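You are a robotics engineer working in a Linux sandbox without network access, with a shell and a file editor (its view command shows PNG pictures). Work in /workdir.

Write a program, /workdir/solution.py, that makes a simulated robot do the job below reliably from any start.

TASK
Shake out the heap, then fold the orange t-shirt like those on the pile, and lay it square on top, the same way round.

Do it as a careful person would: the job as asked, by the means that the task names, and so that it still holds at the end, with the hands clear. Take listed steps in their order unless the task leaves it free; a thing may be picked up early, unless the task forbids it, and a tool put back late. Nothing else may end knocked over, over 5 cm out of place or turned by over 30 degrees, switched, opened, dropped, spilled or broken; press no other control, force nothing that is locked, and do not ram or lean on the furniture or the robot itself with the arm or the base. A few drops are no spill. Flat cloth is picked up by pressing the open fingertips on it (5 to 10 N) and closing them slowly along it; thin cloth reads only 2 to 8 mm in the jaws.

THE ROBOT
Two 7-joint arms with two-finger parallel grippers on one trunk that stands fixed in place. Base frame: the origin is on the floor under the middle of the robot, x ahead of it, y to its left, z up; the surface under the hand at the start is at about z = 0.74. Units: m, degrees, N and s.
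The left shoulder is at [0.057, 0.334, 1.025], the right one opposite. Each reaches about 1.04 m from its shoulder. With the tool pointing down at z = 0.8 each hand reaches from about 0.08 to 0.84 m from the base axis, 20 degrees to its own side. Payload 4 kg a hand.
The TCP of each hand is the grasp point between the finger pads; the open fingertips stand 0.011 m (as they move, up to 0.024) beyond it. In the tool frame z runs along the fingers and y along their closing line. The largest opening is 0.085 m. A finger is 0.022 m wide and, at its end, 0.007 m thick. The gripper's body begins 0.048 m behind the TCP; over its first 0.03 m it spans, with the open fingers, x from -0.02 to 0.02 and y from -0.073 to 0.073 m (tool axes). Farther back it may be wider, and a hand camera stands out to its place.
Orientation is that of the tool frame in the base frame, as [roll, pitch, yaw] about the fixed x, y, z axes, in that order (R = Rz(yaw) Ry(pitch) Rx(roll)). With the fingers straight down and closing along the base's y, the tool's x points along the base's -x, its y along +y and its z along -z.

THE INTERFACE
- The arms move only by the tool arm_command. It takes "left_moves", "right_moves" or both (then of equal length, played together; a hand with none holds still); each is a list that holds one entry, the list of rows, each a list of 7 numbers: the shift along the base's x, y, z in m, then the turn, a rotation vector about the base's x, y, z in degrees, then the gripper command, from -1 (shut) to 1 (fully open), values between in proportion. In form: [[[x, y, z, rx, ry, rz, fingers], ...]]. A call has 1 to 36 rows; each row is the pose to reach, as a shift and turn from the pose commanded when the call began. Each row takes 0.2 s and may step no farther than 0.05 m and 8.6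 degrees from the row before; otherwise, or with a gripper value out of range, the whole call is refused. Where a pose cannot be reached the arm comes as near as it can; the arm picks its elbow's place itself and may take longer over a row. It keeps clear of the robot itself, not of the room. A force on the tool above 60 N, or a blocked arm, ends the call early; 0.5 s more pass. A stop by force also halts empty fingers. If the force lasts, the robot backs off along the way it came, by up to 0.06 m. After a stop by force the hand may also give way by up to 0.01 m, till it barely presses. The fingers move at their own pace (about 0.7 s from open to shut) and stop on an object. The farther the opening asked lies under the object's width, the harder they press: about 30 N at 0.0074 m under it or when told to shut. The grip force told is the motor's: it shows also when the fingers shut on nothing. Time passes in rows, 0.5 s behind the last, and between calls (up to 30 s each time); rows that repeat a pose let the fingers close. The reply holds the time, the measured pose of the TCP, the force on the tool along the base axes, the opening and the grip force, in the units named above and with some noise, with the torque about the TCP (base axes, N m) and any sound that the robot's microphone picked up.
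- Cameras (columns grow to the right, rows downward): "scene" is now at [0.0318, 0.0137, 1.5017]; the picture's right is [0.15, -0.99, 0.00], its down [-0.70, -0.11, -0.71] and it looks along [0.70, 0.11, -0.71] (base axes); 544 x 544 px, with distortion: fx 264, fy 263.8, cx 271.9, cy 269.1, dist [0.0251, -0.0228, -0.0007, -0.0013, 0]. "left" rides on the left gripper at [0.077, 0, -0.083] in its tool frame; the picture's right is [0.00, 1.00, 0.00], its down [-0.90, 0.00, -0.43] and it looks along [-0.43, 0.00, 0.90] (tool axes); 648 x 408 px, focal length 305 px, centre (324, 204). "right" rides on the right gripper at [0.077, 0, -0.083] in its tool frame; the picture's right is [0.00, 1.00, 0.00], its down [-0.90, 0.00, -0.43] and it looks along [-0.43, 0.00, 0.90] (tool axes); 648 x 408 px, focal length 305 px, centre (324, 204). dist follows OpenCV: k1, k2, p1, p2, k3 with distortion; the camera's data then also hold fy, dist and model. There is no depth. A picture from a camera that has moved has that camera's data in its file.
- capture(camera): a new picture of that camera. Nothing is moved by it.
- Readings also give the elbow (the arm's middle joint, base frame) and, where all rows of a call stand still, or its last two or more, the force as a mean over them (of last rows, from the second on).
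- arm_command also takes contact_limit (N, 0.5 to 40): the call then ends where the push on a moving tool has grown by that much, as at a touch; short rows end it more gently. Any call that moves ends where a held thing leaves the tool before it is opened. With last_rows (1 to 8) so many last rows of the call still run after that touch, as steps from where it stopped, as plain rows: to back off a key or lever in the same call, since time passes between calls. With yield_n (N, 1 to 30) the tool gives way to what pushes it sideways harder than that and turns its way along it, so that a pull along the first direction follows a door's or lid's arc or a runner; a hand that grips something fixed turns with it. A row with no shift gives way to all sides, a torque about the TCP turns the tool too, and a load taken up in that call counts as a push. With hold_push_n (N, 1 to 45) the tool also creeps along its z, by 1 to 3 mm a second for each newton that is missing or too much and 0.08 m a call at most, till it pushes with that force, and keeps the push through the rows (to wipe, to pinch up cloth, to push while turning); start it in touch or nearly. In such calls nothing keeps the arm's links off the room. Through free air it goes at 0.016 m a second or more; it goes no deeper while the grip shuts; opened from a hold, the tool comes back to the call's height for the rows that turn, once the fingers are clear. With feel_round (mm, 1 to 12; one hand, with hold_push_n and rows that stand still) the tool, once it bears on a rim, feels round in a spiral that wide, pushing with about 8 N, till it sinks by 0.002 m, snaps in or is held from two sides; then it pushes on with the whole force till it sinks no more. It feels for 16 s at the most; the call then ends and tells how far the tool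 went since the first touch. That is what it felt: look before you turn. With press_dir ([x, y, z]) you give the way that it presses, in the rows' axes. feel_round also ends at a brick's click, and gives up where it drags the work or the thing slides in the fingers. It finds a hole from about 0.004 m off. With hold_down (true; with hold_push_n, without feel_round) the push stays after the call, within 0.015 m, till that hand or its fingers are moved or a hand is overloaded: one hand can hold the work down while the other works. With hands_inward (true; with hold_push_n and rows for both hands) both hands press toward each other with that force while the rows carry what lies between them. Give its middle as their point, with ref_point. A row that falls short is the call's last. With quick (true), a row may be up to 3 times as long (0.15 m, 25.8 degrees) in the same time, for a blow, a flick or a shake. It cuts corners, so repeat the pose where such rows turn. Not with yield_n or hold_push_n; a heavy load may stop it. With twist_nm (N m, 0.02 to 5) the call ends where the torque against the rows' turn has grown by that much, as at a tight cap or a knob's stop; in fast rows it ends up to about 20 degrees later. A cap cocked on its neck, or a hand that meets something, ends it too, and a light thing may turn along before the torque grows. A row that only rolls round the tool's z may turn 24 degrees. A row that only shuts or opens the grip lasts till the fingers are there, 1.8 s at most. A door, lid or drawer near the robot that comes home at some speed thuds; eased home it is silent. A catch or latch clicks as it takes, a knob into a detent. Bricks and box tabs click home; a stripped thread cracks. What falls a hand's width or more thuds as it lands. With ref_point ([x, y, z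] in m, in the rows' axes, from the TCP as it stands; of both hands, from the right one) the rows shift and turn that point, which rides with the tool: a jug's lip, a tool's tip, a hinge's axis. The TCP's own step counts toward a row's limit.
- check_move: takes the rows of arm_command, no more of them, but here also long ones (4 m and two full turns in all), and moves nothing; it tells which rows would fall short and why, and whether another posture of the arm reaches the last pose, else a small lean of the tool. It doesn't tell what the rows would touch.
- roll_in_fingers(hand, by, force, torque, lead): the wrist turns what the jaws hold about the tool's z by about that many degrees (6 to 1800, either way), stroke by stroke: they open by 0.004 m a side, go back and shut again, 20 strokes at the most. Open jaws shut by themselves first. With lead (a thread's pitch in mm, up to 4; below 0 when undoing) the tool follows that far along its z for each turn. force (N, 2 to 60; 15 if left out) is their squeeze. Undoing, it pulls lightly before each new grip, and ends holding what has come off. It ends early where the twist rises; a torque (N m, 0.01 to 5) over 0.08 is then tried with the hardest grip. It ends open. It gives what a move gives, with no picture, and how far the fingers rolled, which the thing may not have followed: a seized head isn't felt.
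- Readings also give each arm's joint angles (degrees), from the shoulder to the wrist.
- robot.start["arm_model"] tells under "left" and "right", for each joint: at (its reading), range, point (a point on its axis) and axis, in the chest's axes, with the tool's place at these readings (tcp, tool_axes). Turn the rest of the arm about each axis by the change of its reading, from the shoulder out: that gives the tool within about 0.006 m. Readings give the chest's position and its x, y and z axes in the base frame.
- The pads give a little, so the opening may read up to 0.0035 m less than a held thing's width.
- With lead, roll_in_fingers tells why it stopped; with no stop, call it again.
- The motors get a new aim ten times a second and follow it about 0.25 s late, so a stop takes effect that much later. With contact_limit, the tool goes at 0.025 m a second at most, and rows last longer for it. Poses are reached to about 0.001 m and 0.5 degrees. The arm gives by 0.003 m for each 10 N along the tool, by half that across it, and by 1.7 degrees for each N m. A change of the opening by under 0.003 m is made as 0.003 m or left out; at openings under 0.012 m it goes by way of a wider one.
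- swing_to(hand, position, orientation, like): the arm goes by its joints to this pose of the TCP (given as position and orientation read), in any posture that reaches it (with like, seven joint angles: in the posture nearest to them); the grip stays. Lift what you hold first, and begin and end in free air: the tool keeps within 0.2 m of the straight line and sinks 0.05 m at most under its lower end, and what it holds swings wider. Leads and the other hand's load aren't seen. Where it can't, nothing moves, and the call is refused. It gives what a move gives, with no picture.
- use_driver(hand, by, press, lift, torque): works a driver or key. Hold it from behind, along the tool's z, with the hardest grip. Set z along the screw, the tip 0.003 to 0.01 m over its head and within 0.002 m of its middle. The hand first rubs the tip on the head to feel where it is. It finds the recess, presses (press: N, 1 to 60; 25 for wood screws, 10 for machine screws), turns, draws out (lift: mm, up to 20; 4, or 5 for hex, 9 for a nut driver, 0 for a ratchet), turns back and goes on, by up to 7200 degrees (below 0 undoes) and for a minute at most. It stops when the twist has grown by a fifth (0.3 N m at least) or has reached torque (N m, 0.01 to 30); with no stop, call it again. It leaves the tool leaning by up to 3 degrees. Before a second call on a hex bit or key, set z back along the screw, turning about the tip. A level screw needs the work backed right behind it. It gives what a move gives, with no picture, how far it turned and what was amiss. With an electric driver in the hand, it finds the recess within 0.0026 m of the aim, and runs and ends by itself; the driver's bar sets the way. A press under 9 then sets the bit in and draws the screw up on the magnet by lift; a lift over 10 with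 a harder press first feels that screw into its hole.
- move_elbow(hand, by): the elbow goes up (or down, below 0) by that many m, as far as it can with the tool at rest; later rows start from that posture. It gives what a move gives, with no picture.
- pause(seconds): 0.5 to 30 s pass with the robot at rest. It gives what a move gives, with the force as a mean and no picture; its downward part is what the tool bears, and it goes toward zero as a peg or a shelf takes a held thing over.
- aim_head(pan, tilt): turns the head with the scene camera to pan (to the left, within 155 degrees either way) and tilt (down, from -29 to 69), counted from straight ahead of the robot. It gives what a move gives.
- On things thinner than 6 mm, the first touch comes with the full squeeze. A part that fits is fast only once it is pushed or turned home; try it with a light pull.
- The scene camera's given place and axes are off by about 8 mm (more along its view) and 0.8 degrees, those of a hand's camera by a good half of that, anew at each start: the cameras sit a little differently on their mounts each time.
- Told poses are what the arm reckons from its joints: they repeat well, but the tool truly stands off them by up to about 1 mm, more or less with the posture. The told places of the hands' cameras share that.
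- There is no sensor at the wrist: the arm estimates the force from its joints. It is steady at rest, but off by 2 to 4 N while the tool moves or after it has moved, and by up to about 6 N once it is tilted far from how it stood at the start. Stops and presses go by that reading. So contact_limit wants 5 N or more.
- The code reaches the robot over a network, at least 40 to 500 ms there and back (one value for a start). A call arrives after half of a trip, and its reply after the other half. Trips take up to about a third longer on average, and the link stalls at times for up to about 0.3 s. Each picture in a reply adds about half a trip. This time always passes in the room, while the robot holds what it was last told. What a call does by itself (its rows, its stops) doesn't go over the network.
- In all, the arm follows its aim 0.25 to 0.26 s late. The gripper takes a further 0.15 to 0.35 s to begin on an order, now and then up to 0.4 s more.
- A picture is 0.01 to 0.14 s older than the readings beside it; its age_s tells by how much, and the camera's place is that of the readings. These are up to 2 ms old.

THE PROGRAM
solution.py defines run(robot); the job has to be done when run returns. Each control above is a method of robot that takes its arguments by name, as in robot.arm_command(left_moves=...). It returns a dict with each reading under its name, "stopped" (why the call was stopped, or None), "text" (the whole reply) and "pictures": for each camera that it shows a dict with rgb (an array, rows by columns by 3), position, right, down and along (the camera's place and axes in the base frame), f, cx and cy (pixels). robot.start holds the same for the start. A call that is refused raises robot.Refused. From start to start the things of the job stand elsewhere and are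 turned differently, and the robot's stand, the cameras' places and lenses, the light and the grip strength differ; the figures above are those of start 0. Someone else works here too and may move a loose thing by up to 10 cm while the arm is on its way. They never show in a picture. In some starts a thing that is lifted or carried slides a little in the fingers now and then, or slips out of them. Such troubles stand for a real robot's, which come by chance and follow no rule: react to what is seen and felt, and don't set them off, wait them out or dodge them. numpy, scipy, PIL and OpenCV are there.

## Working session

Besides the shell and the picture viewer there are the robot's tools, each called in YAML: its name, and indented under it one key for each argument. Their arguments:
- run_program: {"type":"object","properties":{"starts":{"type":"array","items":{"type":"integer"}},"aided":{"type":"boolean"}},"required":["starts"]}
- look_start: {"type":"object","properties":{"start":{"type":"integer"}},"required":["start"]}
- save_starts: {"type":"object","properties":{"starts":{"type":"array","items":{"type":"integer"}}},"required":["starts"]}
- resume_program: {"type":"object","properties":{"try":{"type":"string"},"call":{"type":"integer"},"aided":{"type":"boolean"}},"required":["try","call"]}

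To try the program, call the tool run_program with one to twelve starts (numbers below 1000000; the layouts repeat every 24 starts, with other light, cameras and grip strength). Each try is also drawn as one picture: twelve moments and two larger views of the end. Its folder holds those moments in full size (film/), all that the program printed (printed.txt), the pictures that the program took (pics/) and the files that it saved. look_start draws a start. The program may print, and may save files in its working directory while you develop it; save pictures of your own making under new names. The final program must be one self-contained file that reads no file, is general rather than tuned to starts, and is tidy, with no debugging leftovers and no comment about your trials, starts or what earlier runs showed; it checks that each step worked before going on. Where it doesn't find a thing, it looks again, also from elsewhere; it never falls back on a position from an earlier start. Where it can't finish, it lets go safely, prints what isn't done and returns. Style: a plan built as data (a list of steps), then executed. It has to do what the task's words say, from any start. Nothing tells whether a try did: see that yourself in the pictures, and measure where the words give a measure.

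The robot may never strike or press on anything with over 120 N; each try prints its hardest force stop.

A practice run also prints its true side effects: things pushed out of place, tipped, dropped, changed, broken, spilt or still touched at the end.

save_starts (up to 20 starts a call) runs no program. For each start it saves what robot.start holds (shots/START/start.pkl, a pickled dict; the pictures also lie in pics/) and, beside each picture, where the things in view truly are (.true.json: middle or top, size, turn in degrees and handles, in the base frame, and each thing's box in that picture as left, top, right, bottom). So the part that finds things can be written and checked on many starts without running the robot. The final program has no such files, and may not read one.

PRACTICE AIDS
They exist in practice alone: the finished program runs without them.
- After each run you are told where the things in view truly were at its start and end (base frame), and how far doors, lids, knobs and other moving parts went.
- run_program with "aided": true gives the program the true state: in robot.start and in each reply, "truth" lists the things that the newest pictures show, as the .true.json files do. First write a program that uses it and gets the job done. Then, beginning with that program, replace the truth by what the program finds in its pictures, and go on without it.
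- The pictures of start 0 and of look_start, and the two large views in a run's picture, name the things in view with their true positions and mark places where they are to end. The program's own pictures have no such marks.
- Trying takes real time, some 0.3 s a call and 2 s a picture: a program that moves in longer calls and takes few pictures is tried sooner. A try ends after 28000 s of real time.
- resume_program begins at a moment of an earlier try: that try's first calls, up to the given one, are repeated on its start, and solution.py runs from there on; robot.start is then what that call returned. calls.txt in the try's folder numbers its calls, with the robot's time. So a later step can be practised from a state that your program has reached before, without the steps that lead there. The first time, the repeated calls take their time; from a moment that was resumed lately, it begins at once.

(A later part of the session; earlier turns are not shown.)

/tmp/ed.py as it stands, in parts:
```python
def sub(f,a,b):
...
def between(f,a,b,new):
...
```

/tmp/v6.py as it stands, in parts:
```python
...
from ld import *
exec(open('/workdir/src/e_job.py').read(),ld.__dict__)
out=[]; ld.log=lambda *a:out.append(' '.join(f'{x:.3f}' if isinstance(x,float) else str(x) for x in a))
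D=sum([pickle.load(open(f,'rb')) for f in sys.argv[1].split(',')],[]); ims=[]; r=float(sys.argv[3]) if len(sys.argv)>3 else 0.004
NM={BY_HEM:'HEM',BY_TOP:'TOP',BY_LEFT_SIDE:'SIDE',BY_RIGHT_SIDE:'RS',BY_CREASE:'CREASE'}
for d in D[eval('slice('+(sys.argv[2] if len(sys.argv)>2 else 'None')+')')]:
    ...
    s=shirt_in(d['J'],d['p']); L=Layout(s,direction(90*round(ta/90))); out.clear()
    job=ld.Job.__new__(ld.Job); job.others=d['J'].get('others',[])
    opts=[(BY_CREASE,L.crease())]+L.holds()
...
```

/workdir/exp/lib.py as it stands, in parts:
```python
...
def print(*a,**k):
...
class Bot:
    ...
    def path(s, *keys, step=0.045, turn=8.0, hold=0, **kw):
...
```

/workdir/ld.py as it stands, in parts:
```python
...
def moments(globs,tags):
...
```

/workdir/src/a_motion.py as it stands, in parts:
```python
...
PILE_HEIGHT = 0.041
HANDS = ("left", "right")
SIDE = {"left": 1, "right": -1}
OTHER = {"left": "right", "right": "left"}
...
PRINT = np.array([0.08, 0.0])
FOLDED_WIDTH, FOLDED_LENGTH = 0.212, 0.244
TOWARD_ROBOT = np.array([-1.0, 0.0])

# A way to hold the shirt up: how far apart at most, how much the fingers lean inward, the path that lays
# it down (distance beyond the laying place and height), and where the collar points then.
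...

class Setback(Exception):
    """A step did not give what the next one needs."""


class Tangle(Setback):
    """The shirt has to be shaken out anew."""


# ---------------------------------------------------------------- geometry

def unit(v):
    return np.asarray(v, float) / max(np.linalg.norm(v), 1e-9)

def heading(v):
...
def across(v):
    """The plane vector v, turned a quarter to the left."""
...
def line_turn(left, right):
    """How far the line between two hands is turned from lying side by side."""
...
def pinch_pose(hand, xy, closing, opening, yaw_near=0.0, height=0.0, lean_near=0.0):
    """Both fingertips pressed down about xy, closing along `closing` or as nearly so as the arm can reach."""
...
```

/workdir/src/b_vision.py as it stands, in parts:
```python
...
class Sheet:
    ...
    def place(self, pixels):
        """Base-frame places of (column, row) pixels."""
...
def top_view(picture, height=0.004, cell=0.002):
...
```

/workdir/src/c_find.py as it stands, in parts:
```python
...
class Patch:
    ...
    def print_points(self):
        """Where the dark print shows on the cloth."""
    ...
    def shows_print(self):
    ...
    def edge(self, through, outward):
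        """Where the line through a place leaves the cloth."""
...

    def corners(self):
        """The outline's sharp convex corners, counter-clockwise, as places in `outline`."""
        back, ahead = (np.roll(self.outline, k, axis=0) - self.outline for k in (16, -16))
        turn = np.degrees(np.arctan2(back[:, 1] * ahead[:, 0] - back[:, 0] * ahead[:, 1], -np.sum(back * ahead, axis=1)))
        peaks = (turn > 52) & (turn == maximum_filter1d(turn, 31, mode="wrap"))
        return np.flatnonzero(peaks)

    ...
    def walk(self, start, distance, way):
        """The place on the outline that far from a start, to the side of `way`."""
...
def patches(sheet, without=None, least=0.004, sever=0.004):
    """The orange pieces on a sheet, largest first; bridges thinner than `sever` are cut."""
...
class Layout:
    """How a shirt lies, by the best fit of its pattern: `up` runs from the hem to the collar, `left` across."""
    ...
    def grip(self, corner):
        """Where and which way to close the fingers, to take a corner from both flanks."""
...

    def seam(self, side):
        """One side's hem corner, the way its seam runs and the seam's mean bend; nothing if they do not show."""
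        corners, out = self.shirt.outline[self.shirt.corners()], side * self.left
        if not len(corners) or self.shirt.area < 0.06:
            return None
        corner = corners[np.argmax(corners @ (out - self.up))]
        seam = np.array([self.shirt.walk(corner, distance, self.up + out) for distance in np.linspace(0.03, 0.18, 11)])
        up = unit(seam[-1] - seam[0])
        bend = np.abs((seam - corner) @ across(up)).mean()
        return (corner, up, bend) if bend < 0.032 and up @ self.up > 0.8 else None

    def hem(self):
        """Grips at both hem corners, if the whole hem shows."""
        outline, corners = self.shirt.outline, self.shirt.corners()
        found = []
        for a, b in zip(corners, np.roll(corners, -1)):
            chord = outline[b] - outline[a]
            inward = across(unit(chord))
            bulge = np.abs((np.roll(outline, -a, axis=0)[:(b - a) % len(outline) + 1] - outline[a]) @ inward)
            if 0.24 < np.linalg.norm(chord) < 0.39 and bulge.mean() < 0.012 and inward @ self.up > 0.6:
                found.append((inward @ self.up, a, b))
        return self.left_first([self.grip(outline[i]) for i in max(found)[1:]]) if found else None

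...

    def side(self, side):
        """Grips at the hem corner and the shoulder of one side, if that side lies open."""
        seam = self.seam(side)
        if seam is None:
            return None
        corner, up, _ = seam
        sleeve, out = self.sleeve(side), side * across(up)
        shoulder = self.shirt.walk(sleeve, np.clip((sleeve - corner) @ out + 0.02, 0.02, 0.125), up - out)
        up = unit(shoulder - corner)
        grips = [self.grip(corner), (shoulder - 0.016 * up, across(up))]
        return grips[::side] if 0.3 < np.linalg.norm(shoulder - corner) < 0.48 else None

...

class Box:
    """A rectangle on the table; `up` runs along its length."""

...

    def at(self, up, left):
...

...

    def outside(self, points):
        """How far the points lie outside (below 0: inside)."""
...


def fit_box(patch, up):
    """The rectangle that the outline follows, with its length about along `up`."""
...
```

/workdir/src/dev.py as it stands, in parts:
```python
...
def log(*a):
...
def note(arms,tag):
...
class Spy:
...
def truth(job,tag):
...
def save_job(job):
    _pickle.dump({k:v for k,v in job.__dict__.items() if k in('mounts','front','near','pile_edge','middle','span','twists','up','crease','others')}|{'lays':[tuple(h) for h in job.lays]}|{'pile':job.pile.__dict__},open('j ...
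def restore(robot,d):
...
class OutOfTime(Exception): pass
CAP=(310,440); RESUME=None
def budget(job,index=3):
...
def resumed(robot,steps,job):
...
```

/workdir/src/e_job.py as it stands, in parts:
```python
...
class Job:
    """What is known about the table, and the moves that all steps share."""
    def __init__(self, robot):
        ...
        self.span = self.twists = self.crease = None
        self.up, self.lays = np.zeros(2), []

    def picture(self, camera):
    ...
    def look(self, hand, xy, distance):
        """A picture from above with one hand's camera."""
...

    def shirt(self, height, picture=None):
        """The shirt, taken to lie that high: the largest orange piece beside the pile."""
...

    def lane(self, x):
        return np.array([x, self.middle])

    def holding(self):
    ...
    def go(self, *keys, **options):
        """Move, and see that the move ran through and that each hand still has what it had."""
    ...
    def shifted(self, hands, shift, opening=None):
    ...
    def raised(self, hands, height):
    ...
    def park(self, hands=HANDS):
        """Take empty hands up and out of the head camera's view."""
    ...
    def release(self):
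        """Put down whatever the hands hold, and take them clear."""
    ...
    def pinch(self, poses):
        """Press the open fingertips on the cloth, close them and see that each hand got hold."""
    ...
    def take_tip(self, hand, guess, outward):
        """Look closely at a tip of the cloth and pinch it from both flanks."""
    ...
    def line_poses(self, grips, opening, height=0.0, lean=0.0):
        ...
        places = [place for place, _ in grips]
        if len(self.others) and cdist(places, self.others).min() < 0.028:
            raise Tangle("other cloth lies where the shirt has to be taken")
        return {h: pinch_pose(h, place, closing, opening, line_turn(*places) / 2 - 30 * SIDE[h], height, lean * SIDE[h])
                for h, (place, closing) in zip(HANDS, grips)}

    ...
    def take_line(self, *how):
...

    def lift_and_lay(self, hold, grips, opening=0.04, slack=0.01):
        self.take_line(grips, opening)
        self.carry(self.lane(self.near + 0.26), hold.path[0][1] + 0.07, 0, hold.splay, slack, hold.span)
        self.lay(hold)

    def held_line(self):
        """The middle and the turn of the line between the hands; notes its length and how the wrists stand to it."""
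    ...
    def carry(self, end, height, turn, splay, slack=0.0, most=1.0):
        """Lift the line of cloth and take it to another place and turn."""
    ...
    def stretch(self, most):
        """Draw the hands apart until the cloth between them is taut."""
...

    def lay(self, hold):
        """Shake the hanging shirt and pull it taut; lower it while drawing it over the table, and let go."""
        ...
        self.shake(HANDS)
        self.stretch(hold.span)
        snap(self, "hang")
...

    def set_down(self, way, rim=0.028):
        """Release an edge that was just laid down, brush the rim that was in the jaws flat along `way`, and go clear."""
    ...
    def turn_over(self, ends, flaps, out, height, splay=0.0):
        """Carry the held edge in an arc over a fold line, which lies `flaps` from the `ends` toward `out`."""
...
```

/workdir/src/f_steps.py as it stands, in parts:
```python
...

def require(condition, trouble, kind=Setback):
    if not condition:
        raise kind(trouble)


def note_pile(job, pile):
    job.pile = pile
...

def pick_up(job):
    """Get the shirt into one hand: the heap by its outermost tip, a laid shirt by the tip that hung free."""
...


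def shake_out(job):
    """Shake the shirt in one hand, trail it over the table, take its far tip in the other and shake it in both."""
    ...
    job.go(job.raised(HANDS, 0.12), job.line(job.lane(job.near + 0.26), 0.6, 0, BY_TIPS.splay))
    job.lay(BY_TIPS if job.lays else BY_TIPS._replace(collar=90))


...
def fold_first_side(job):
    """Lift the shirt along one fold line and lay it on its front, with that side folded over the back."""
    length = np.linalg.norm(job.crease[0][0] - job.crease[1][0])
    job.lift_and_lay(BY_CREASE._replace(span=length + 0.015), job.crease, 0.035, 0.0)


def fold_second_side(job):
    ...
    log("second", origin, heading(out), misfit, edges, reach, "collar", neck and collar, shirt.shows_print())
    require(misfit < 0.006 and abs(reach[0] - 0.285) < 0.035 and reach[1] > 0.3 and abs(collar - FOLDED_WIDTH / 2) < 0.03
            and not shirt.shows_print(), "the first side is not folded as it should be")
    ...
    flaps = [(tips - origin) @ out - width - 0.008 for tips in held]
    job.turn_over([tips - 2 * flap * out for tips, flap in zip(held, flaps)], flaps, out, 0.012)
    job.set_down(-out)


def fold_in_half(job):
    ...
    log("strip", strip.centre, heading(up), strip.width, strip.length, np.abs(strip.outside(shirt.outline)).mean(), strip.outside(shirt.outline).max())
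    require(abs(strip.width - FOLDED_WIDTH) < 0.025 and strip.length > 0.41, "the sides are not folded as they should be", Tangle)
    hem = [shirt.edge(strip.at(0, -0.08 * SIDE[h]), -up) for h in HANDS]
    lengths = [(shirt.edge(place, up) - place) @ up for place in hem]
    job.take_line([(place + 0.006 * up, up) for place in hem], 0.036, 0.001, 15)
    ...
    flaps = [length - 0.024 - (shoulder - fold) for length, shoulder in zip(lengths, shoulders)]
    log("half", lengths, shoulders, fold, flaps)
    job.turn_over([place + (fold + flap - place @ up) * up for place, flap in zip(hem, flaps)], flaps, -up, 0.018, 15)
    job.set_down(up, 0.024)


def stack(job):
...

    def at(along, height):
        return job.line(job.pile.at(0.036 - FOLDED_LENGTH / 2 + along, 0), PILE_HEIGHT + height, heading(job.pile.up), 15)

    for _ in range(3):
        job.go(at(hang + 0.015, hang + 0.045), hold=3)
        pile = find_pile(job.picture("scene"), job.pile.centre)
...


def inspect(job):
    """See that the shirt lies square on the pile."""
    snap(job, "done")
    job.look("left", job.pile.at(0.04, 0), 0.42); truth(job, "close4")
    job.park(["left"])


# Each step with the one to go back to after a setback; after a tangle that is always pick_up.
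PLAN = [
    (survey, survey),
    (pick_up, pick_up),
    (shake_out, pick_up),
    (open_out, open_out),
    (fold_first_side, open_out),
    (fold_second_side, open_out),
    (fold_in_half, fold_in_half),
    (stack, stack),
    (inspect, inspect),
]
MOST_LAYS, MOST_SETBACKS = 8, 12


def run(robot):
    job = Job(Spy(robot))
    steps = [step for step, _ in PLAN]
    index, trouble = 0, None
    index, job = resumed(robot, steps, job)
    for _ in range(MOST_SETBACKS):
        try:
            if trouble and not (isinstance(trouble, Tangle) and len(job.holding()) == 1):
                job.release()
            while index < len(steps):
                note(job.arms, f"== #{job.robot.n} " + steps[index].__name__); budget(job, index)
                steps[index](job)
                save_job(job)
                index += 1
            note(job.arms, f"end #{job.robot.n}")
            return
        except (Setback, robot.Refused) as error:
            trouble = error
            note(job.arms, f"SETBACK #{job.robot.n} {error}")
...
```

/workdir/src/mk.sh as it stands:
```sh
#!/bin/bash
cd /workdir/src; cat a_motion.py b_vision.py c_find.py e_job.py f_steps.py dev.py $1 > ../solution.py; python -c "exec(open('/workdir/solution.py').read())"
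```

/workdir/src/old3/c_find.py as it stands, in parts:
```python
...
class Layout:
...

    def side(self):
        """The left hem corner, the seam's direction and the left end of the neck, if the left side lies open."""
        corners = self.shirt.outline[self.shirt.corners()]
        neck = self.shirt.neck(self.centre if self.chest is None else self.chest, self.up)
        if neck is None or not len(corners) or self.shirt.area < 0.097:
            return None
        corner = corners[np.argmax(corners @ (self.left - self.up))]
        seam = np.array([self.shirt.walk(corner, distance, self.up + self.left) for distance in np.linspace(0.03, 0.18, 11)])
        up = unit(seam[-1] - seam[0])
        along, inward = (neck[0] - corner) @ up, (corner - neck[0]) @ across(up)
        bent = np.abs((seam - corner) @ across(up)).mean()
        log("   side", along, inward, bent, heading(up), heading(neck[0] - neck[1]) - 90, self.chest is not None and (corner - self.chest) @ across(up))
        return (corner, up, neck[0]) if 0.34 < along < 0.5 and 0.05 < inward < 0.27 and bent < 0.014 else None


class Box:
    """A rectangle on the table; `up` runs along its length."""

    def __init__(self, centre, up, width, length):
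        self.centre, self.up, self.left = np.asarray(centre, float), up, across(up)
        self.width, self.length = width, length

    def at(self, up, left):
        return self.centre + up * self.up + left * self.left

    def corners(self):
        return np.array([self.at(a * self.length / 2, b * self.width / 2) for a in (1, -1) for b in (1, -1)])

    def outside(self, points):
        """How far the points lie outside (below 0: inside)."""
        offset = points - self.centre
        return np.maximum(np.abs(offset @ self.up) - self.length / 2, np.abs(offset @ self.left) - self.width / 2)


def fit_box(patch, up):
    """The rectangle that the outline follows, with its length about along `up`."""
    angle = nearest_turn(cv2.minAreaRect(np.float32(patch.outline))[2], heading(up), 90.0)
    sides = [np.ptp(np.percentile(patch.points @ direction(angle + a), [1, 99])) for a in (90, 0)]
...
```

View /workdir/view/a.png

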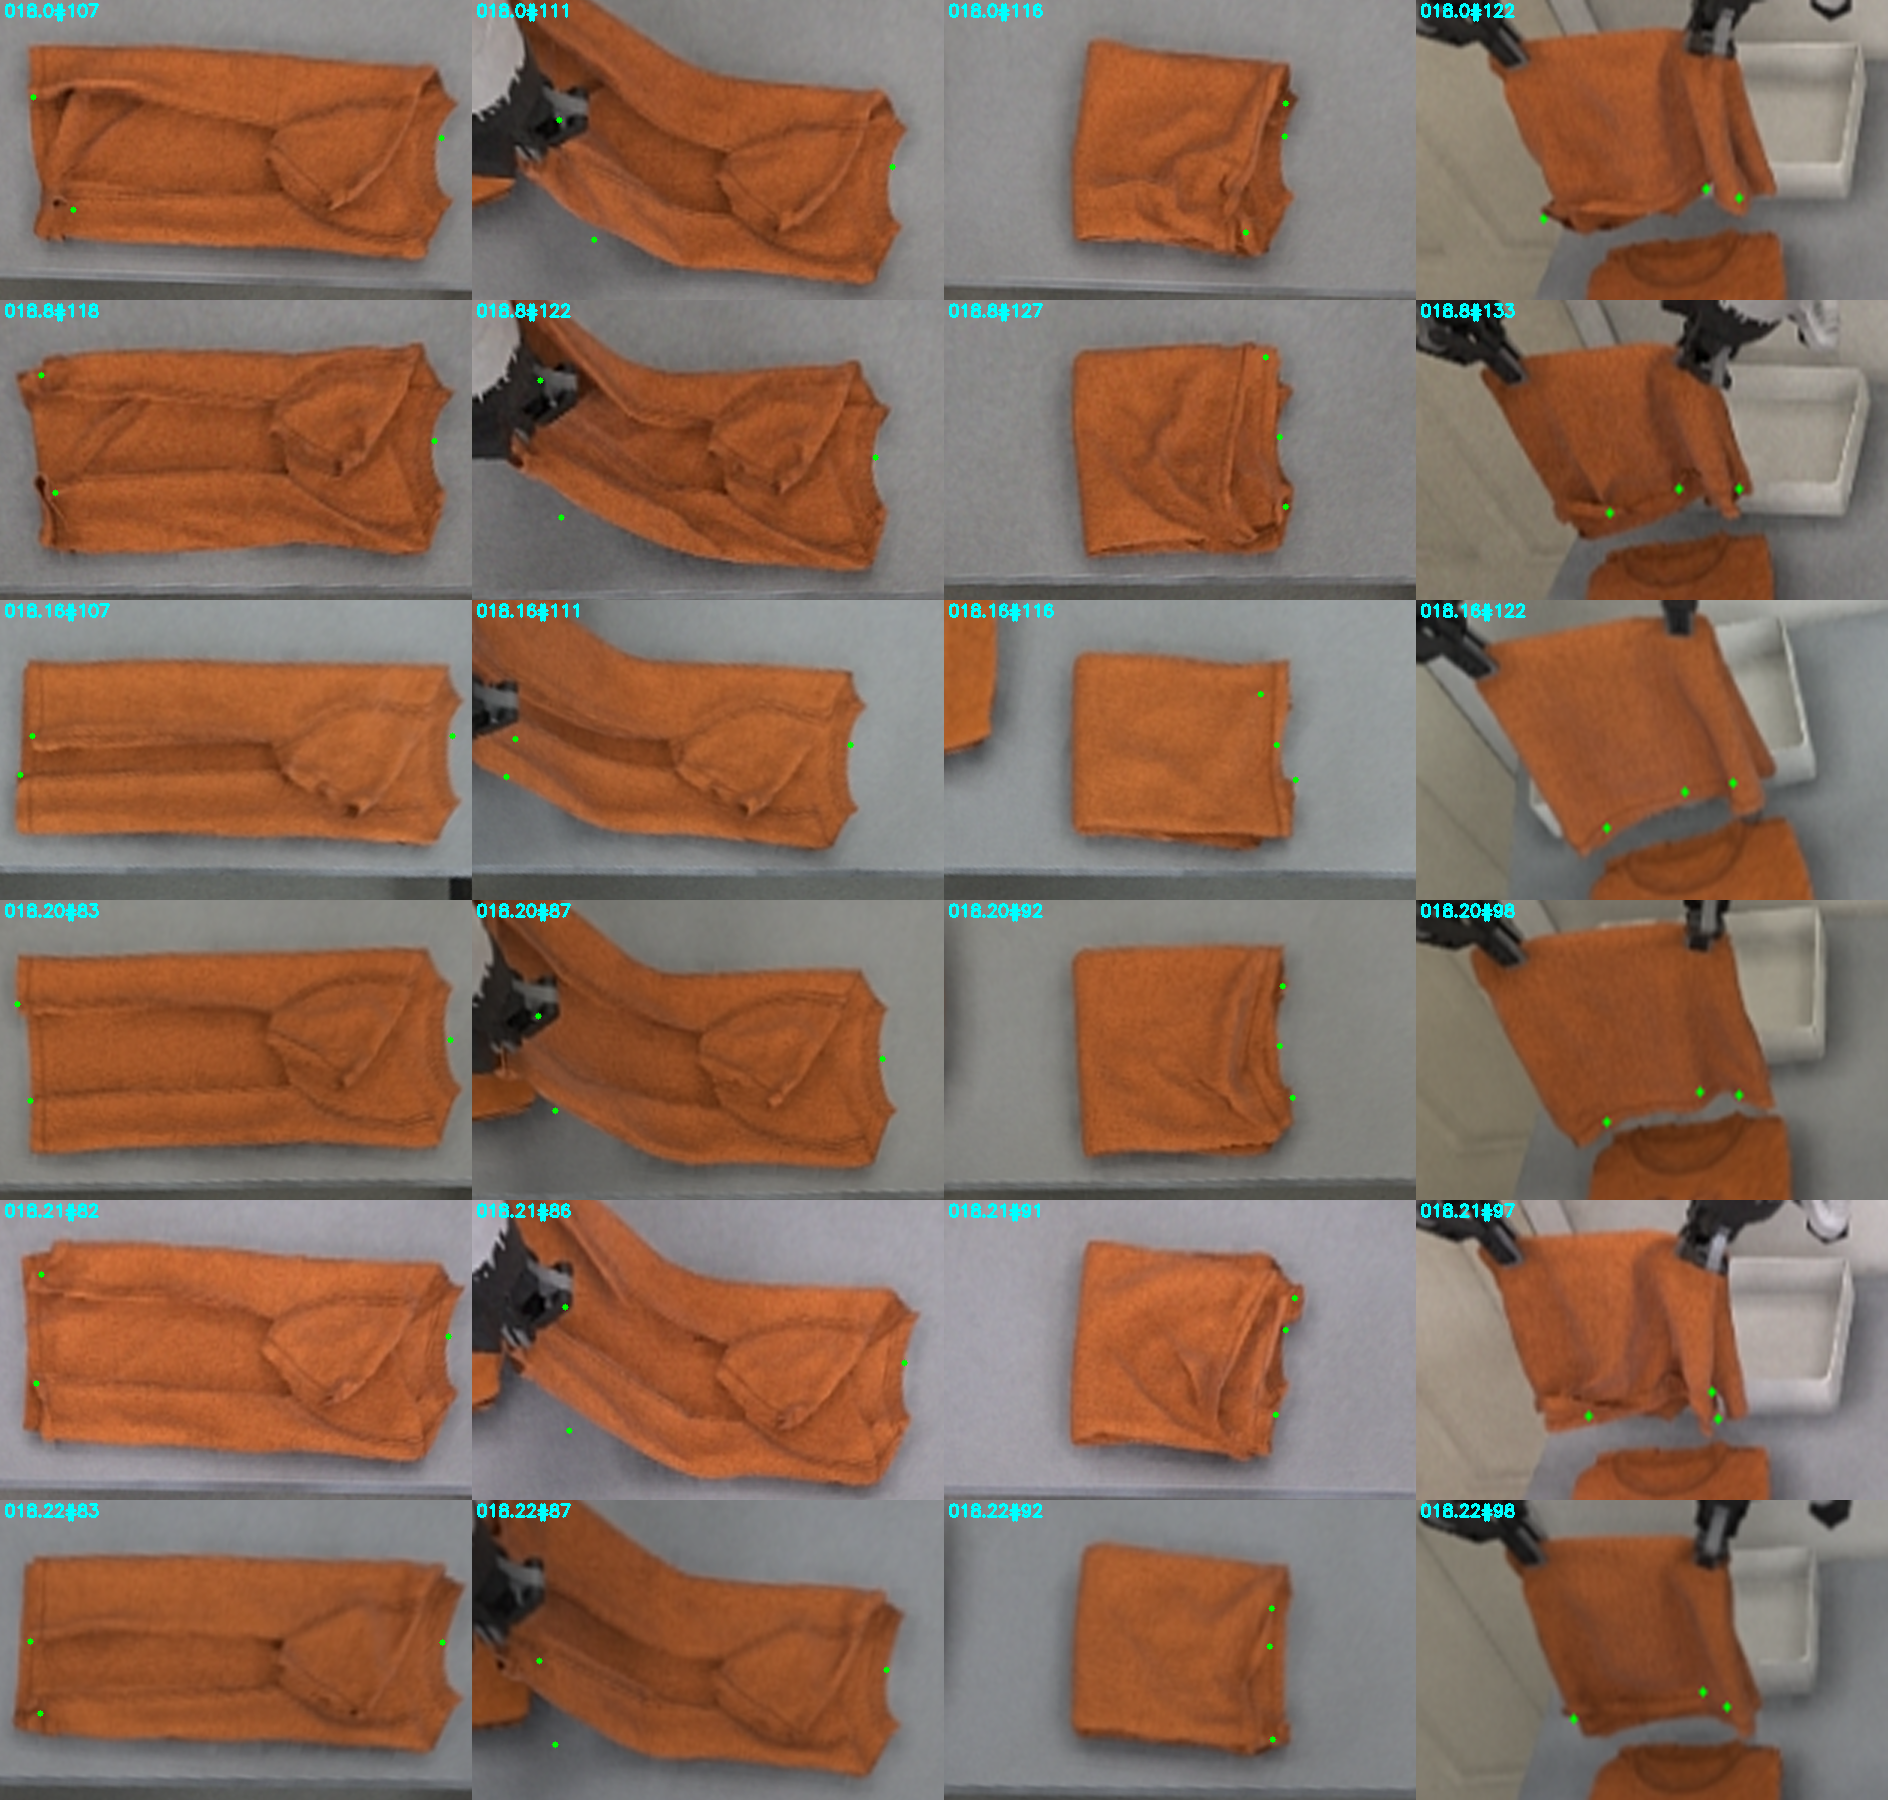

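```bash
cd /workdir; grep -E '== ' runs/018_start0/log.txt | cut -c1-60; cp -r src /tmp/src018; cat > /tmp/f1.py <<'EOF'
import sys; sys.path.insert(0,'/workdir')
from ld import *
for n,J,p,T in moments(sys.argv[1],'close4'):
    b=J['pile']; pile=Box(b['centre'],b['up'],b['width'],b['length']); B=np.array([pile.up,pile.left]).T
    P=[x for x in patches(top_view(p,PILE_HEIGHT+0.012),least=0.02,sever=0.006) if pile.outside(x.centre)<0]
    if not P: print(n,'none'); continue
    x=P[0]; bx=fit_box(x,pile.up); m=np.median(x.print_points(),0); o=bx.outside(x.outline)
    print(n,f"d{np.round((bx.centre-pile.centre)@B,3)} t{heading(bx.up)-heading(pile.up):.1f} {bx.width:.3f}x{bx.length:.3f} own out{o.max():.3f} mean{np.abs(o).mean():.4f} fill{x.area/bx.width/bx.length:.3f} pile out{pile.outside(x.outline).max():.3f} print{np.round((m-bx.centre)@B,3)}")
EOF
python /tmp/f1.py '01*'
```

```text
[    0s clk 0.0] == #0 survey l:[0.468, 0.277, 1.053] F[0.0,
[   98s clk 55.8] == #26 pick_up l:[0.5, 0.45, 1.03] F[-0.2,
[  164s clk 68.5] == #32 shake_out l:[0.589, 0.146, 0.768] F
[  935s clk 121.7] == #50 open_out l:[0.5, 0.451, 1.03] F[-0
[ 2126s clk 217.2] == #87 fold_first_side l:[0.5, 0.452, 1.0
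[ 2606s clk 250.6] == #99 fold_second_side l:[0.501, 0.452, 
[ 2766s clk 267.3] == #106 fold_in_half l:[0.5, 0.452, 1.03]
[ 2988s clk 288.9] == #115 stack l:[0.501, 0.451, 1.03] F[-1
[ 3347s clk 315.0] == #126 inspect l:[0.501, 0.451, 1.03] F[
018.0#129 d[ 0.002 -0.004] t-3.4 0.220x0.243 own out0.037 mean0.0055 fill1.018 pile out0.040 print[-0.007 -0.017]
015.8#23 d[-0.009  0.006] t3.7 0.206x0.254 own out0.013 mean0.0028 fill1.002 pile out0.027 print[-0.005  0.012]
013.8#24 d[-0.    -0.012] t7.7 0.210x0.237 own out0.018 mean0.0057 fill0.982 pile out0.035 print[-0.049 -0.005]
012.8#28 d[-0.013  0.002] t-8.3 0.204x0.245 own out0.031 mean0.0070 fill0.978 pile out0.054 print[-0.115  0.026]
018.8#141 d[ 0.002 -0.001] t-0.4 0.213x0.239 own out0.011 mean0.0041 fill1.005 pile out0.018 print[-0.009  0.011]
017.13#177 d[-0.004  0.005] t1.6 0.208x0.241 own out0.013 mean0.0030 fill1.015 pile out0.018 print[-0.016  0.023]
014.15#162 none
017.16#179 d[-0.003  0.004] t0.5 0.209x0.241 own out0.010 mean0.0027 fill1.020 pile out0.017 print[-0.019  0.012]
018.16#129 d[ 0.002 -0.007] t2.5 0.210x0.247 own out0.012 mean0.0044 fill1.000 pile out0.020 print[-0.025 -0.003]
018.20#105 d[-0.005  0.005] t0.8 0.214x0.241 own out0.012 mean0.0026 fill1.011 pile out0.019 print[-0.023 -0.005]
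018.21#104 d[-0.002 -0.003] t-0.5 0.207x0.244 own out0.015 mean0.0027 fill1.016 pile out0.016 print[-0.014 -0.016]
017.21#128 d[-0.002 -0.002] t-1.2 0.194x0.239 own out0.009 mean0.0027 fill1.016 pile out0.011 print[-0.02   0.018]
018.22#105 d[-0.003  0.004] t-0.9 0.202x0.239 own out0.020 mean0.0042 fill1.010 pile out0.024 print[-0.021 -0.019]
014.23#198 d[-0.011 -0.011] t5.0 0.217x0.262 own out0.036 mean0.0076 fill0.950 pile out0.062 print[-0.104  0.015]
```

```bash
cd /workdir; cat > /tmp/e2.py <<'EOF'
exec(open('/tmp/ed.py').read())
f='a_motion.py'
between(f,'# A way to hold the shirt up','class Setback','''# A way to hold the shirt up: how far the hands draw apart at most (in all, and from where they gripped), how much the
# fingers lean inward, the path that lays it down (distance beyond the laying place, height), where the collar points then.
Hold = namedtuple("Hold", "span draw splay path collar")
BY_TIPS = Hold(0.46, 0.46, 20, ((0.415, 0.44), (0.365, 0.325), (0.09, 0.05), (0, 0.01)), -90)
BY_TOP = Hold(0.46, 0.04, 20, ((0.51, 0.47), (0.49, 0.41), (0.36, 0.33), (0.08, 0.05), (0, 0.01)), 180)
BY_HEM = Hold(0.33, 0.07, 15, ((0.51, 0.49), (0.49, 0.42), (0.4, 0.35), (0.115, 0.055), (0.025, 0.009)), 0)
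BY_SIDE = Hold(0.425, 0.03, 10, ((0.53, 0.48), (0.49, 0.35), (0.3, 0.27), (0.07, 0.055), (0, 0.008)), -90)
BY_CREASE = Hold(0.47, 0.015, 0, ((0.45, 0.42), (0.39, 0.29), (0.25, 0.22), (0.065, 0.05), (0, 0.006)), -90)


''')
f='c_find.py'
between(f,'    def seam(self, side):','    def hem(self):','''    def seam(self):
        """The left hem corner, the way its seam runs and the seam's mean bend; nothing if that side is not open."""
        corners = self.shirt.outline[self.shirt.corners()]
        if not len(corners) or self.shirt.area < 0.06:
            return None
        corner = corners[np.argmax(corners @ (self.left - self.up))]
        seam = np.array([self.shirt.walk(corner, distance, self.up + self.left) for distance in np.linspace(0.03, 0.18, 11)])
        up, to_sleeve = unit(seam[-1] - seam[0]), self.sleeve(1) - corner
        bend = np.abs((seam - corner) @ across(up)).mean()
        fits = bend < 0.032 and up @ self.up > 0.8 and 0.345 < np.linalg.norm(to_sleeve) < 0.45 and to_sleeve @ across(up) > -0.015
        return (corner, up, bend) if fits else None

''')
between(f,'    def side(self, side):','class Box','''    def side(self):
        """Grips at the hem corner and the shoulder of the left side, if that side lies open."""
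        seam, turn = self.seam(), heading(self.up)
        if seam is None or not -125 < turn < 30:
            return None
        corner, up, _ = seam
        sleeve, left = self.sleeve(1), across(up)
        if turn > -30:
            return [self.grip(corner), (self.grip(sleeve)[0], across(unit(sleeve - corner)))]
        shoulder = self.shirt.walk(sleeve, np.clip((sleeve - corner) @ left + 0.01, 0.02, 0.115), up - left)
        up = unit(shoulder - corner)
        return [self.grip(corner), (shoulder - 0.016 * up, across(up))]

    def crease(self):
        """Grips at both ends of the far fold line, if the shirt lies flat on its back with the collar to the right."""
        seam = self.chest is not None and abs(heading(self.up) + 90) < 30 and self.seam()
        neck = seam and self.shirt.neck(self.chest, self.up)
        if not neck:
            return None
        corner, up, bend = seam
        left, collar = across(up), np.mean(neck, axis=0)
        log("   seam", bend, (collar - corner) @ up, (corner - collar) @ left, (corner - self.chest) @ left, (collar - self.chest) @ up)
        if not (bend < 0.0125 and 0.445 < (collar - corner) @ up < 0.51 and (collar - self.chest) @ up > 0.115
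                and abs((corner - collar) @ left - 0.18) < 0.03 and abs((corner - self.chest) @ left - 0.175) < 0.03):
            return None
        hem, top = self.shirt.walk(corner, 0.068, -up - left), self.shirt.walk(collar, 0.124, left)
        up = unit(top - hem)
        return [(hem + 0.016 * up, across(up)), (top - 0.016 * up, across(up))]

    def holds(self):
        """The ways to take the shirt up by something that hung free, each with its grips; the best first."""
        held, side, spread = self.shirt.outline[:, 0].min() + 0.12, self.side(), self.shirt.area > 0.125
        ways = [(BY_SIDE, spread and side), (BY_TOP, self.top(0.36 if spread else 0.42)), (BY_SIDE, side), (BY_HEM, self.hem())]
        return [(hold, grips) for hold, grips in ways if grips and max(place[0] for place, _ in grips) > held]


''')
f='e_job.py'
sub(f,'''        self.up, self.lays = np.zeros(2), []
''','''        self.up, self.lays, self.over_pile = np.zeros(2), [], False
''')
between(f,'    def shirt(self, height','    def lane','''    def pieces(self, height, picture=None):
        """The orange pieces beside the pile, taken to lie that high; the largest first."""
        return [p for p in patches(top_view(picture or self.picture("scene"), height), without=self.pile, least=0.002)
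                if abs(p.centre[1] - self.middle) < 0.5 and p.centre[0] > self.front - 0.05]

    def shirt(self, height, picture=None):
        found = self.pieces(height, picture)
        require(found, "the shirt is not in view")
        return found[0]

    def is_clear(self, places):
        """Which of the places lie on the table, away from the pile and from other cloth."""
        places = np.asarray(places)
        away = cdist(places, self.others).min(axis=1) > 0.028 if len(self.others) else True
        return away & (self.pile.outside(places) > 0.025) & (places[:, 0] > self.front + 0.01)

''')
between(f,'        if len(self.others) and cdist(places','        return {h: pinch_pose','''        require(self.is_clear(places).all(), "something is in the way where the shirt has to be taken", Tangle)
        require(abs(line_turn(*places)) < 112, "the arms would have to cross", Tangle)
''')
sub(f,'''    def lift_and_lay(self, hold, grips, opening=0.04, slack=0.01):
        self.take_line(grips, opening)
        self.carry(self.lane(self.near + 0.26), hold.path[0][1] + 0.07, 0, hold.splay, slack, hold.span)
        self.lay(hold)
''','''    def lift_and_lay(self, hold, grips, opening=0.04, slack=0.01):
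        self.take_line(grips, opening)
        most = min(hold.span, np.linalg.norm(grips[0][0] - grips[1][0]) + hold.draw)
        self.carry(self.lane(self.near + 0.26), hold.path[0][1] + 0.07, 0, hold.splay, slack, most)
        self.lay(hold, most)
''')
sub(f,'    def lay(self, hold):','    def lay(self, hold, span):')
sub(f,'self.stretch(hold.span)','self.stretch(span)')
f='f_steps.py'
sub(f,'''def require(condition, trouble, kind=Setback):
    if not condition:
        raise kind(trouble)


''','')
sub('a_motion.py','''    """The shirt has to be shaken out anew."""
''','''    """The shirt has to be shaken out anew."""


def require(condition, trouble, kind=Setback):
    if not condition:
        raise kind(trouble)
''')
between(f,'def pick_up(job):','def shake_out','''def take_from_pile(job):
    """Lift a shirt that did not come to lie well on the pile off it again, by its collar."""
    job.park(["right"])
    for pressed in (0.007, 0.004, 0.001):
        try:
            job.pinch({"left": pinch_pose("left", job.pile.at(0.07, 0), job.pile.left, 0.06, 0, PILE_HEIGHT + pressed)})
            break
        except Setback:
            job.go(job.shifted(["left"], [0, 0, 0.05], 0.06))
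    require(job.holding(), "the shirt is not on the pile")
    job.over_pile, job.lays = False, []
    job.go(job.raised(["left"], 0.52))


def pick_up(job):
    """Get the shirt into one hand: the heap by its outermost tip, a laid shirt by the tip that hung free."""
    if job.holding():
        return
    pieces = job.pieces(0.006 if job.lays else 0.02)
    if job.over_pile and not (pieces and pieces[0].area > 0.02):
        take_from_pile(job)
        return
    require(pieces, "the shirt is not in view")
    shirt = pieces[0]
    tips = shirt.outline[job.is_clear(shirt.outline)]
    require(len(tips), "the shirt lies where it cannot be taken")
    if job.lays:
        layout, tip = Layout(shirt, job.up), tips[np.argmax(tips[:, 0])]
        hand = "left" if (tip - layout.centre) @ layout.up < 0 and tip[1] > job.middle - 0.22 else "right"
    else:
        offsets = tips - shirt.centre
        tip, hand = tips[np.argmax(np.linalg.norm(offsets, axis=1) + 0.3 * offsets[:, 1])], "left"
    job.park([OTHER[hand]])
    job.take_tip(hand, tip, unit(tip - shirt.centre))
    job.over_pile = False


''')
sub(f,'job.lay(BY_TIPS if job.lays else BY_TIPS._replace(collar=90))','job.lay(BY_TIPS if job.lays else BY_TIPS._replace(collar=90), BY_TIPS.span)')
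sub(f,'''    length = np.linalg.norm(job.crease[0][0] - job.crease[1][0])
    job.lift_and_lay(BY_CREASE._replace(span=length + 0.015), job.crease, 0.035, 0.0)
''','''    job.lift_and_lay(BY_CREASE, job.crease, 0.035, 0.0)
''')
between(f,'    require(misfit < 0.006 and abs(reach[0]','    job.turn_over([tips - 2','''    seam = Layout(shirt, job.up).seam()
    log("   far seam", seam)
    require(misfit < 0.006 and abs(reach[0] - 0.279) < 0.022 and reach[1] > 0.31 and abs(collar - 0.103) < 0.02
            and seam and seam[2] < 0.01 and not shirt.shows_print(), "the first side is not folded as it should be")
    job.take_line([(edge - 0.008 * out, out) for edge in edges], 0.04)
    widths = [HEM_WIDTH, np.clip(2 * collar + 0.004, HEM_WIDTH + 0.004, HEM_WIDTH + 0.02)]
    held = [job.arms.tips(hand)[:2] for hand in HANDS]
    flaps = [(tips - origin) @ out - width - 0.008 for tips, width in zip(held, widths)]
''')
sub('a_motion.py','FOLDED_WIDTH, FOLDED_LENGTH = 0.212, 0.244','FOLDED_WIDTH, FOLDED_LENGTH, HEM_WIDTH = 0.212, 0.244, 0.202')
between(f,'    require(abs(strip.width - FOLDED_WIDTH)','    lengths = [','''    require(abs(strip.width - HEM_WIDTH) < 0.025 and strip.length > 0.42, "the sides are not folded as they should be", Tangle)
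    sides = shirt.sides(strip.at(0.04 - strip.length / 2, 0), strip.left)
    inside = max(np.linalg.norm(sides[0] - sides[1]) / 2 - 0.016, 0.08)
    hem = [shirt.edge(sides.mean(axis=0) - inside * SIDE[h] * strip.left, -up) for h in HANDS]
''')
between(f,'    log("half", lengths','    job.set_down(up, 0.024)','''    chest = shirt.sides(hem[0] + (fold + 0.17 - hem[0] @ up) * up, strip.left).mean(axis=0)
    aside = np.clip((chest - np.mean(hem, axis=0)) @ strip.left, -0.015, 0.015) * strip.left
    log("half", lengths, shoulders, fold, flaps, "hem", np.linalg.norm(sides[0] - sides[1]), aside)
    job.turn_over([place + aside + (fold + flap - place @ up) * up for place, flap in zip(hem, flaps)], flaps, -up, 0.018, 15)
''')
sub('c_find.py','''    def corners(self):
        """The outline's sharp''','''    def sides(self, through, way):
        """Where the line through a place leaves the cloth on either hand."""
        return np.array([self.edge(through, way), self.edge(through, -way)])

    def corners(self):
        """The outline's sharp''')
sub(f,'''    for _ in range(3):
        job.go(at(hang''','''    job.over_pile = True
    for _ in range(3):
        job.go(at(hang''')
sub(f,'0.036 - FOLDED_LENGTH / 2 + along','0.04 - FOLDED_LENGTH / 2 + along')
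between(f,'def inspect(job):',None,'''def inspect(job):
    """See that the shirt lies square on the pile, front up and with nothing sticking out."""
    pile, picture = job.pile, job.look("left", job.pile.at(0.04, 0), 0.42)
    truth(job, "close4")
    job.park(["left"])
    tops = [p for p in patches(top_view(picture, PILE_HEIGHT + 0.012), least=0.02, sever=0.006) if pile.outside(p.centre) < 0]
    require(tops and tops[0].shows_print(), "the shirt does not lie front up on the pile", Tangle)
    outline, box = tops[0].outline, fit_box(tops[0], pile.up)
    chest = np.median(tops[0].print_points(), axis=0)
    log("inspect", box.width, box.length, box.outside(outline).max(), pile.outside(outline).max(), (chest - box.centre) @ box.up, (chest - box.centre) @ box.left)
    require(abs(box.width - FOLDED_WIDTH) < 0.024 and abs(box.length - FOLDED_LENGTH) < 0.024
            and box.outside(outline).max() < 0.017 and pile.outside(outline).max() < 0.03
            and np.linalg.norm(chest - box.at(-0.02, 0)) < 0.026, "the shirt does not lie neatly on the pile", Tangle)


# Each step with the one to go back to after a setback; after a tangle that is always pick_up.
PLAN = [
    (survey, survey),
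    (pick_up, pick_up),
    (shake_out, pick_up),
    (open_out, open_out),
    (fold_first_side, open_out),
    (fold_second_side, open_out),
    (fold_in_half, fold_in_half),
    (stack, stack),
    (inspect, inspect),
]
MOST_LAYS, MOST_SETBACKS = 8, 16
LAST_FRESH_START, LAST_TRY = 1000, 1500


def run(robot):
    job = Job(Spy(robot))
    steps = [step for step, _ in PLAN]
    index, trouble, start = 0, None, robot.start["clock"]
    index, job = resumed(robot, steps, job)
    for _ in range(MOST_SETBACKS):
        try:
            if trouble and not (isinstance(trouble, Tangle) and len(job.holding()) == 1):
                job.release()
            while index < len(steps):
                note(job.arms, f"== #{job.robot.n} " + steps[index].__name__); budget(job, index)
                steps[index](job)
                save_job(job)
                index += 1
            note(job.arms, f"end #{job.robot.n}")
            return
        except (Setback, robot.Refused) as error:
            note(job.arms, f"SETBACK #{job.robot.n} {error}")
            afresh, trouble = isinstance(error, Tangle) or str(error) == str(trouble), error
            if job.arms.state["clock"] - start > (LAST_FRESH_START if steps[index] is inspect else LAST_TRY):
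                break
            index = min(index, steps.index(pick_up if afresh else PLAN[index][1]))
    job.release()
    print(f"Not done: {', '.join(step.__name__.replace('_', ' ') for step in steps[index:])} ({trouble}).")
''')
sub('dev.py',"'crease','others')","'crease','others','over_pile')")
sub('dev.py','CAP=(310,440)','CAP=(470,600)')
EOF
python /tmp/e2.py; src/mk.sh t2.py; sed -i "s/BY_LEFT_SIDE:'SIDE',BY_RIGHT_SIDE:'RS'/BY_SIDE:'SIDE'/; s/job.others=d\['J'\].get('others',\[\])/job.others=d['J'].get('others',[]); job.front=d['J']['front']; b=d['J']['pile']; job.pile=Box(b['centre'],b['up'],b['width'],b['length'])/" /tmp/v6.py; python /tmp/v6.py /tmp/D18.pkl None 0.0034 v | cut -c1-150
```

```text
018.0#51 a0.091 up84/91  []
018.0#63 a0.140 up84/87 TOP ['TOP', 'HEM']
018.0#75 a0.132 up168/165 HEM ['HEM']
018.0#87 a0.167 up-6/2 SIDE ['SIDE', 'TOP', 'SIDE']
018.2#51 a0.101 up90/100  []
018.2#63 a0.154 up84/88 TOP ['TOP', 'HEM']
018.2#89 a0.106 up-48/-70 TOP ['TOP', 'SIDE']
018.2#100 a0.134 up180/-178 HEM ['HEM']
018.2#112 a0.157 up0/2 SIDE ['SIDE', 'TOP', 'SIDE']
018.4#52 a0.076 up84/92  []
018.4#64 a0.136 up84/87 TOP ['TOP', 'HEM']
018.4#76 a0.131 up168/165 HEM ['HEM']
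018.4#88 a0.164 up-6/3 SIDE ['SIDE', 'TOP', 'SIDE']
018.4#104 a0.138 up-102/-102 TOP ['TOP', 'HEM']
018.4#117 a0.147 up-90/-92 TOP ['TOP']
018.4#129 a0.146 up-90/-86 TOP ['TOP', 'HEM']
018.5#51 a0.066 up78/94  []
018.5#63 a0.127 up96/85 HEM ['HEM']
018.5#75 a0.138 up0/-4  []
018.5#87 a0.133 up-102/-91 SIDE ['SIDE', 'SIDE', 'HEM']
018.5#99 a0.140 up-72/-81 TOP ['TOP']
018.5#112 a0.155 up-174/-176 HEM ['HEM']
018.5#124 a0.173 up-18/-3 SIDE ['SIDE', 'TOP', 'SIDE']
018.5#135 a0.158 up-84/-89 CREASE ['CREASE', 'SIDE', 'TOP', 'SIDE', 'HEM']    seam 0.010 0.480 0.195 0.169 0.154
018.8#51 a0.054 up150/87  []
018.8#76 a0.100 up48/76 TOP ['TOP']
018.8#87 a0.122 up-174/-177 HEM ['HEM']
018.8#99 a0.161 up0/3 SIDE ['SIDE', 'TOP', 'SIDE']
018.13#51 a0.101 up114/114  []
018.13#63 a0.148 up96/95 TOP ['TOP', 'HEM']
018.13#75 a0.112 up-174/-179 HEM ['HEM']
018.13#87 a0.146 up0/2 SIDE ['SIDE', 'TOP', 'SIDE']
018.13#99 a0.136 up-66/-77  ['TOP']
018.13#124 a0.100 up-42/-66 TOP ['TOP', 'SIDE']
018.13#135 a0.122 up180/176 HEM ['HEM']
018.14#51 a0.084 up78/91  []
018.14#63 a0.128 up102/91  ['HEM']
018.14#75 a0.125 up-6/2  []
018.14#87 a0.125 up-90/-86  []
018.14#99 a0.161 up-78/-79  ['TOP']
018.14#124 a0.098 up-48/-74 TOP ['TOP', 'SIDE']
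018.16#51 a0.124 up102/105 HEM ['HEM']
018.16#63 a0.127 up0/-3 SIDE ['SIDE', 'SIDE']
018.16#75 a0.159 up-84/-82 SIDE ['SIDE', 'TOP', 'SIDE', 'HEM']
018.16#87 a0.164 up-84/-87 CREASE ['CREASE', 'SIDE', 'TOP', 'SIDE', 'HEM']    seam 0.004 0.484 0.169 0.164 0.146
018.18#51 a0.095 up90/98  []
018.18#63 a0.146 up84/86 TOP ['TOP', 'HEM']
018.18#70 a0.146 up84/86 TOP ['TOP', 'HEM']
018.18#77 a0.146 up84/86 TOP ['TOP', 'HEM']
018.18#84 a0.146 up84/86 TOP ['TOP', 'HEM']
018.18#91 a0.146 up84/86 TOP ['TOP', 'HEM']
018.18#98 a0.146 up84/86 TOP ['TOP', 'HEM']
018.18#105 a0.146 up84/86 TOP ['TOP', 'HEM']
018.18#112 a0.146 up84/86 TOP ['TOP', 'HEM']
018.20#52 a0.113 up102/103 HEM ['HEM']
018.20#64 a0.163 up-6/-6 SIDE ['SIDE', 'TOP', 'SIDE']
018.21#51 a0.136 up108/105 HEM ['HEM']
018.21#63 a0.162 up0/-0 SIDE ['SIDE', 'TOP', 'SIDE']
018.22#52 a0.122 up108/108 HEM ['HEM']
018.22#64 a0.162 up-6/-2 SIDE ['SIDE', 'TOP', 'SIDE']
```

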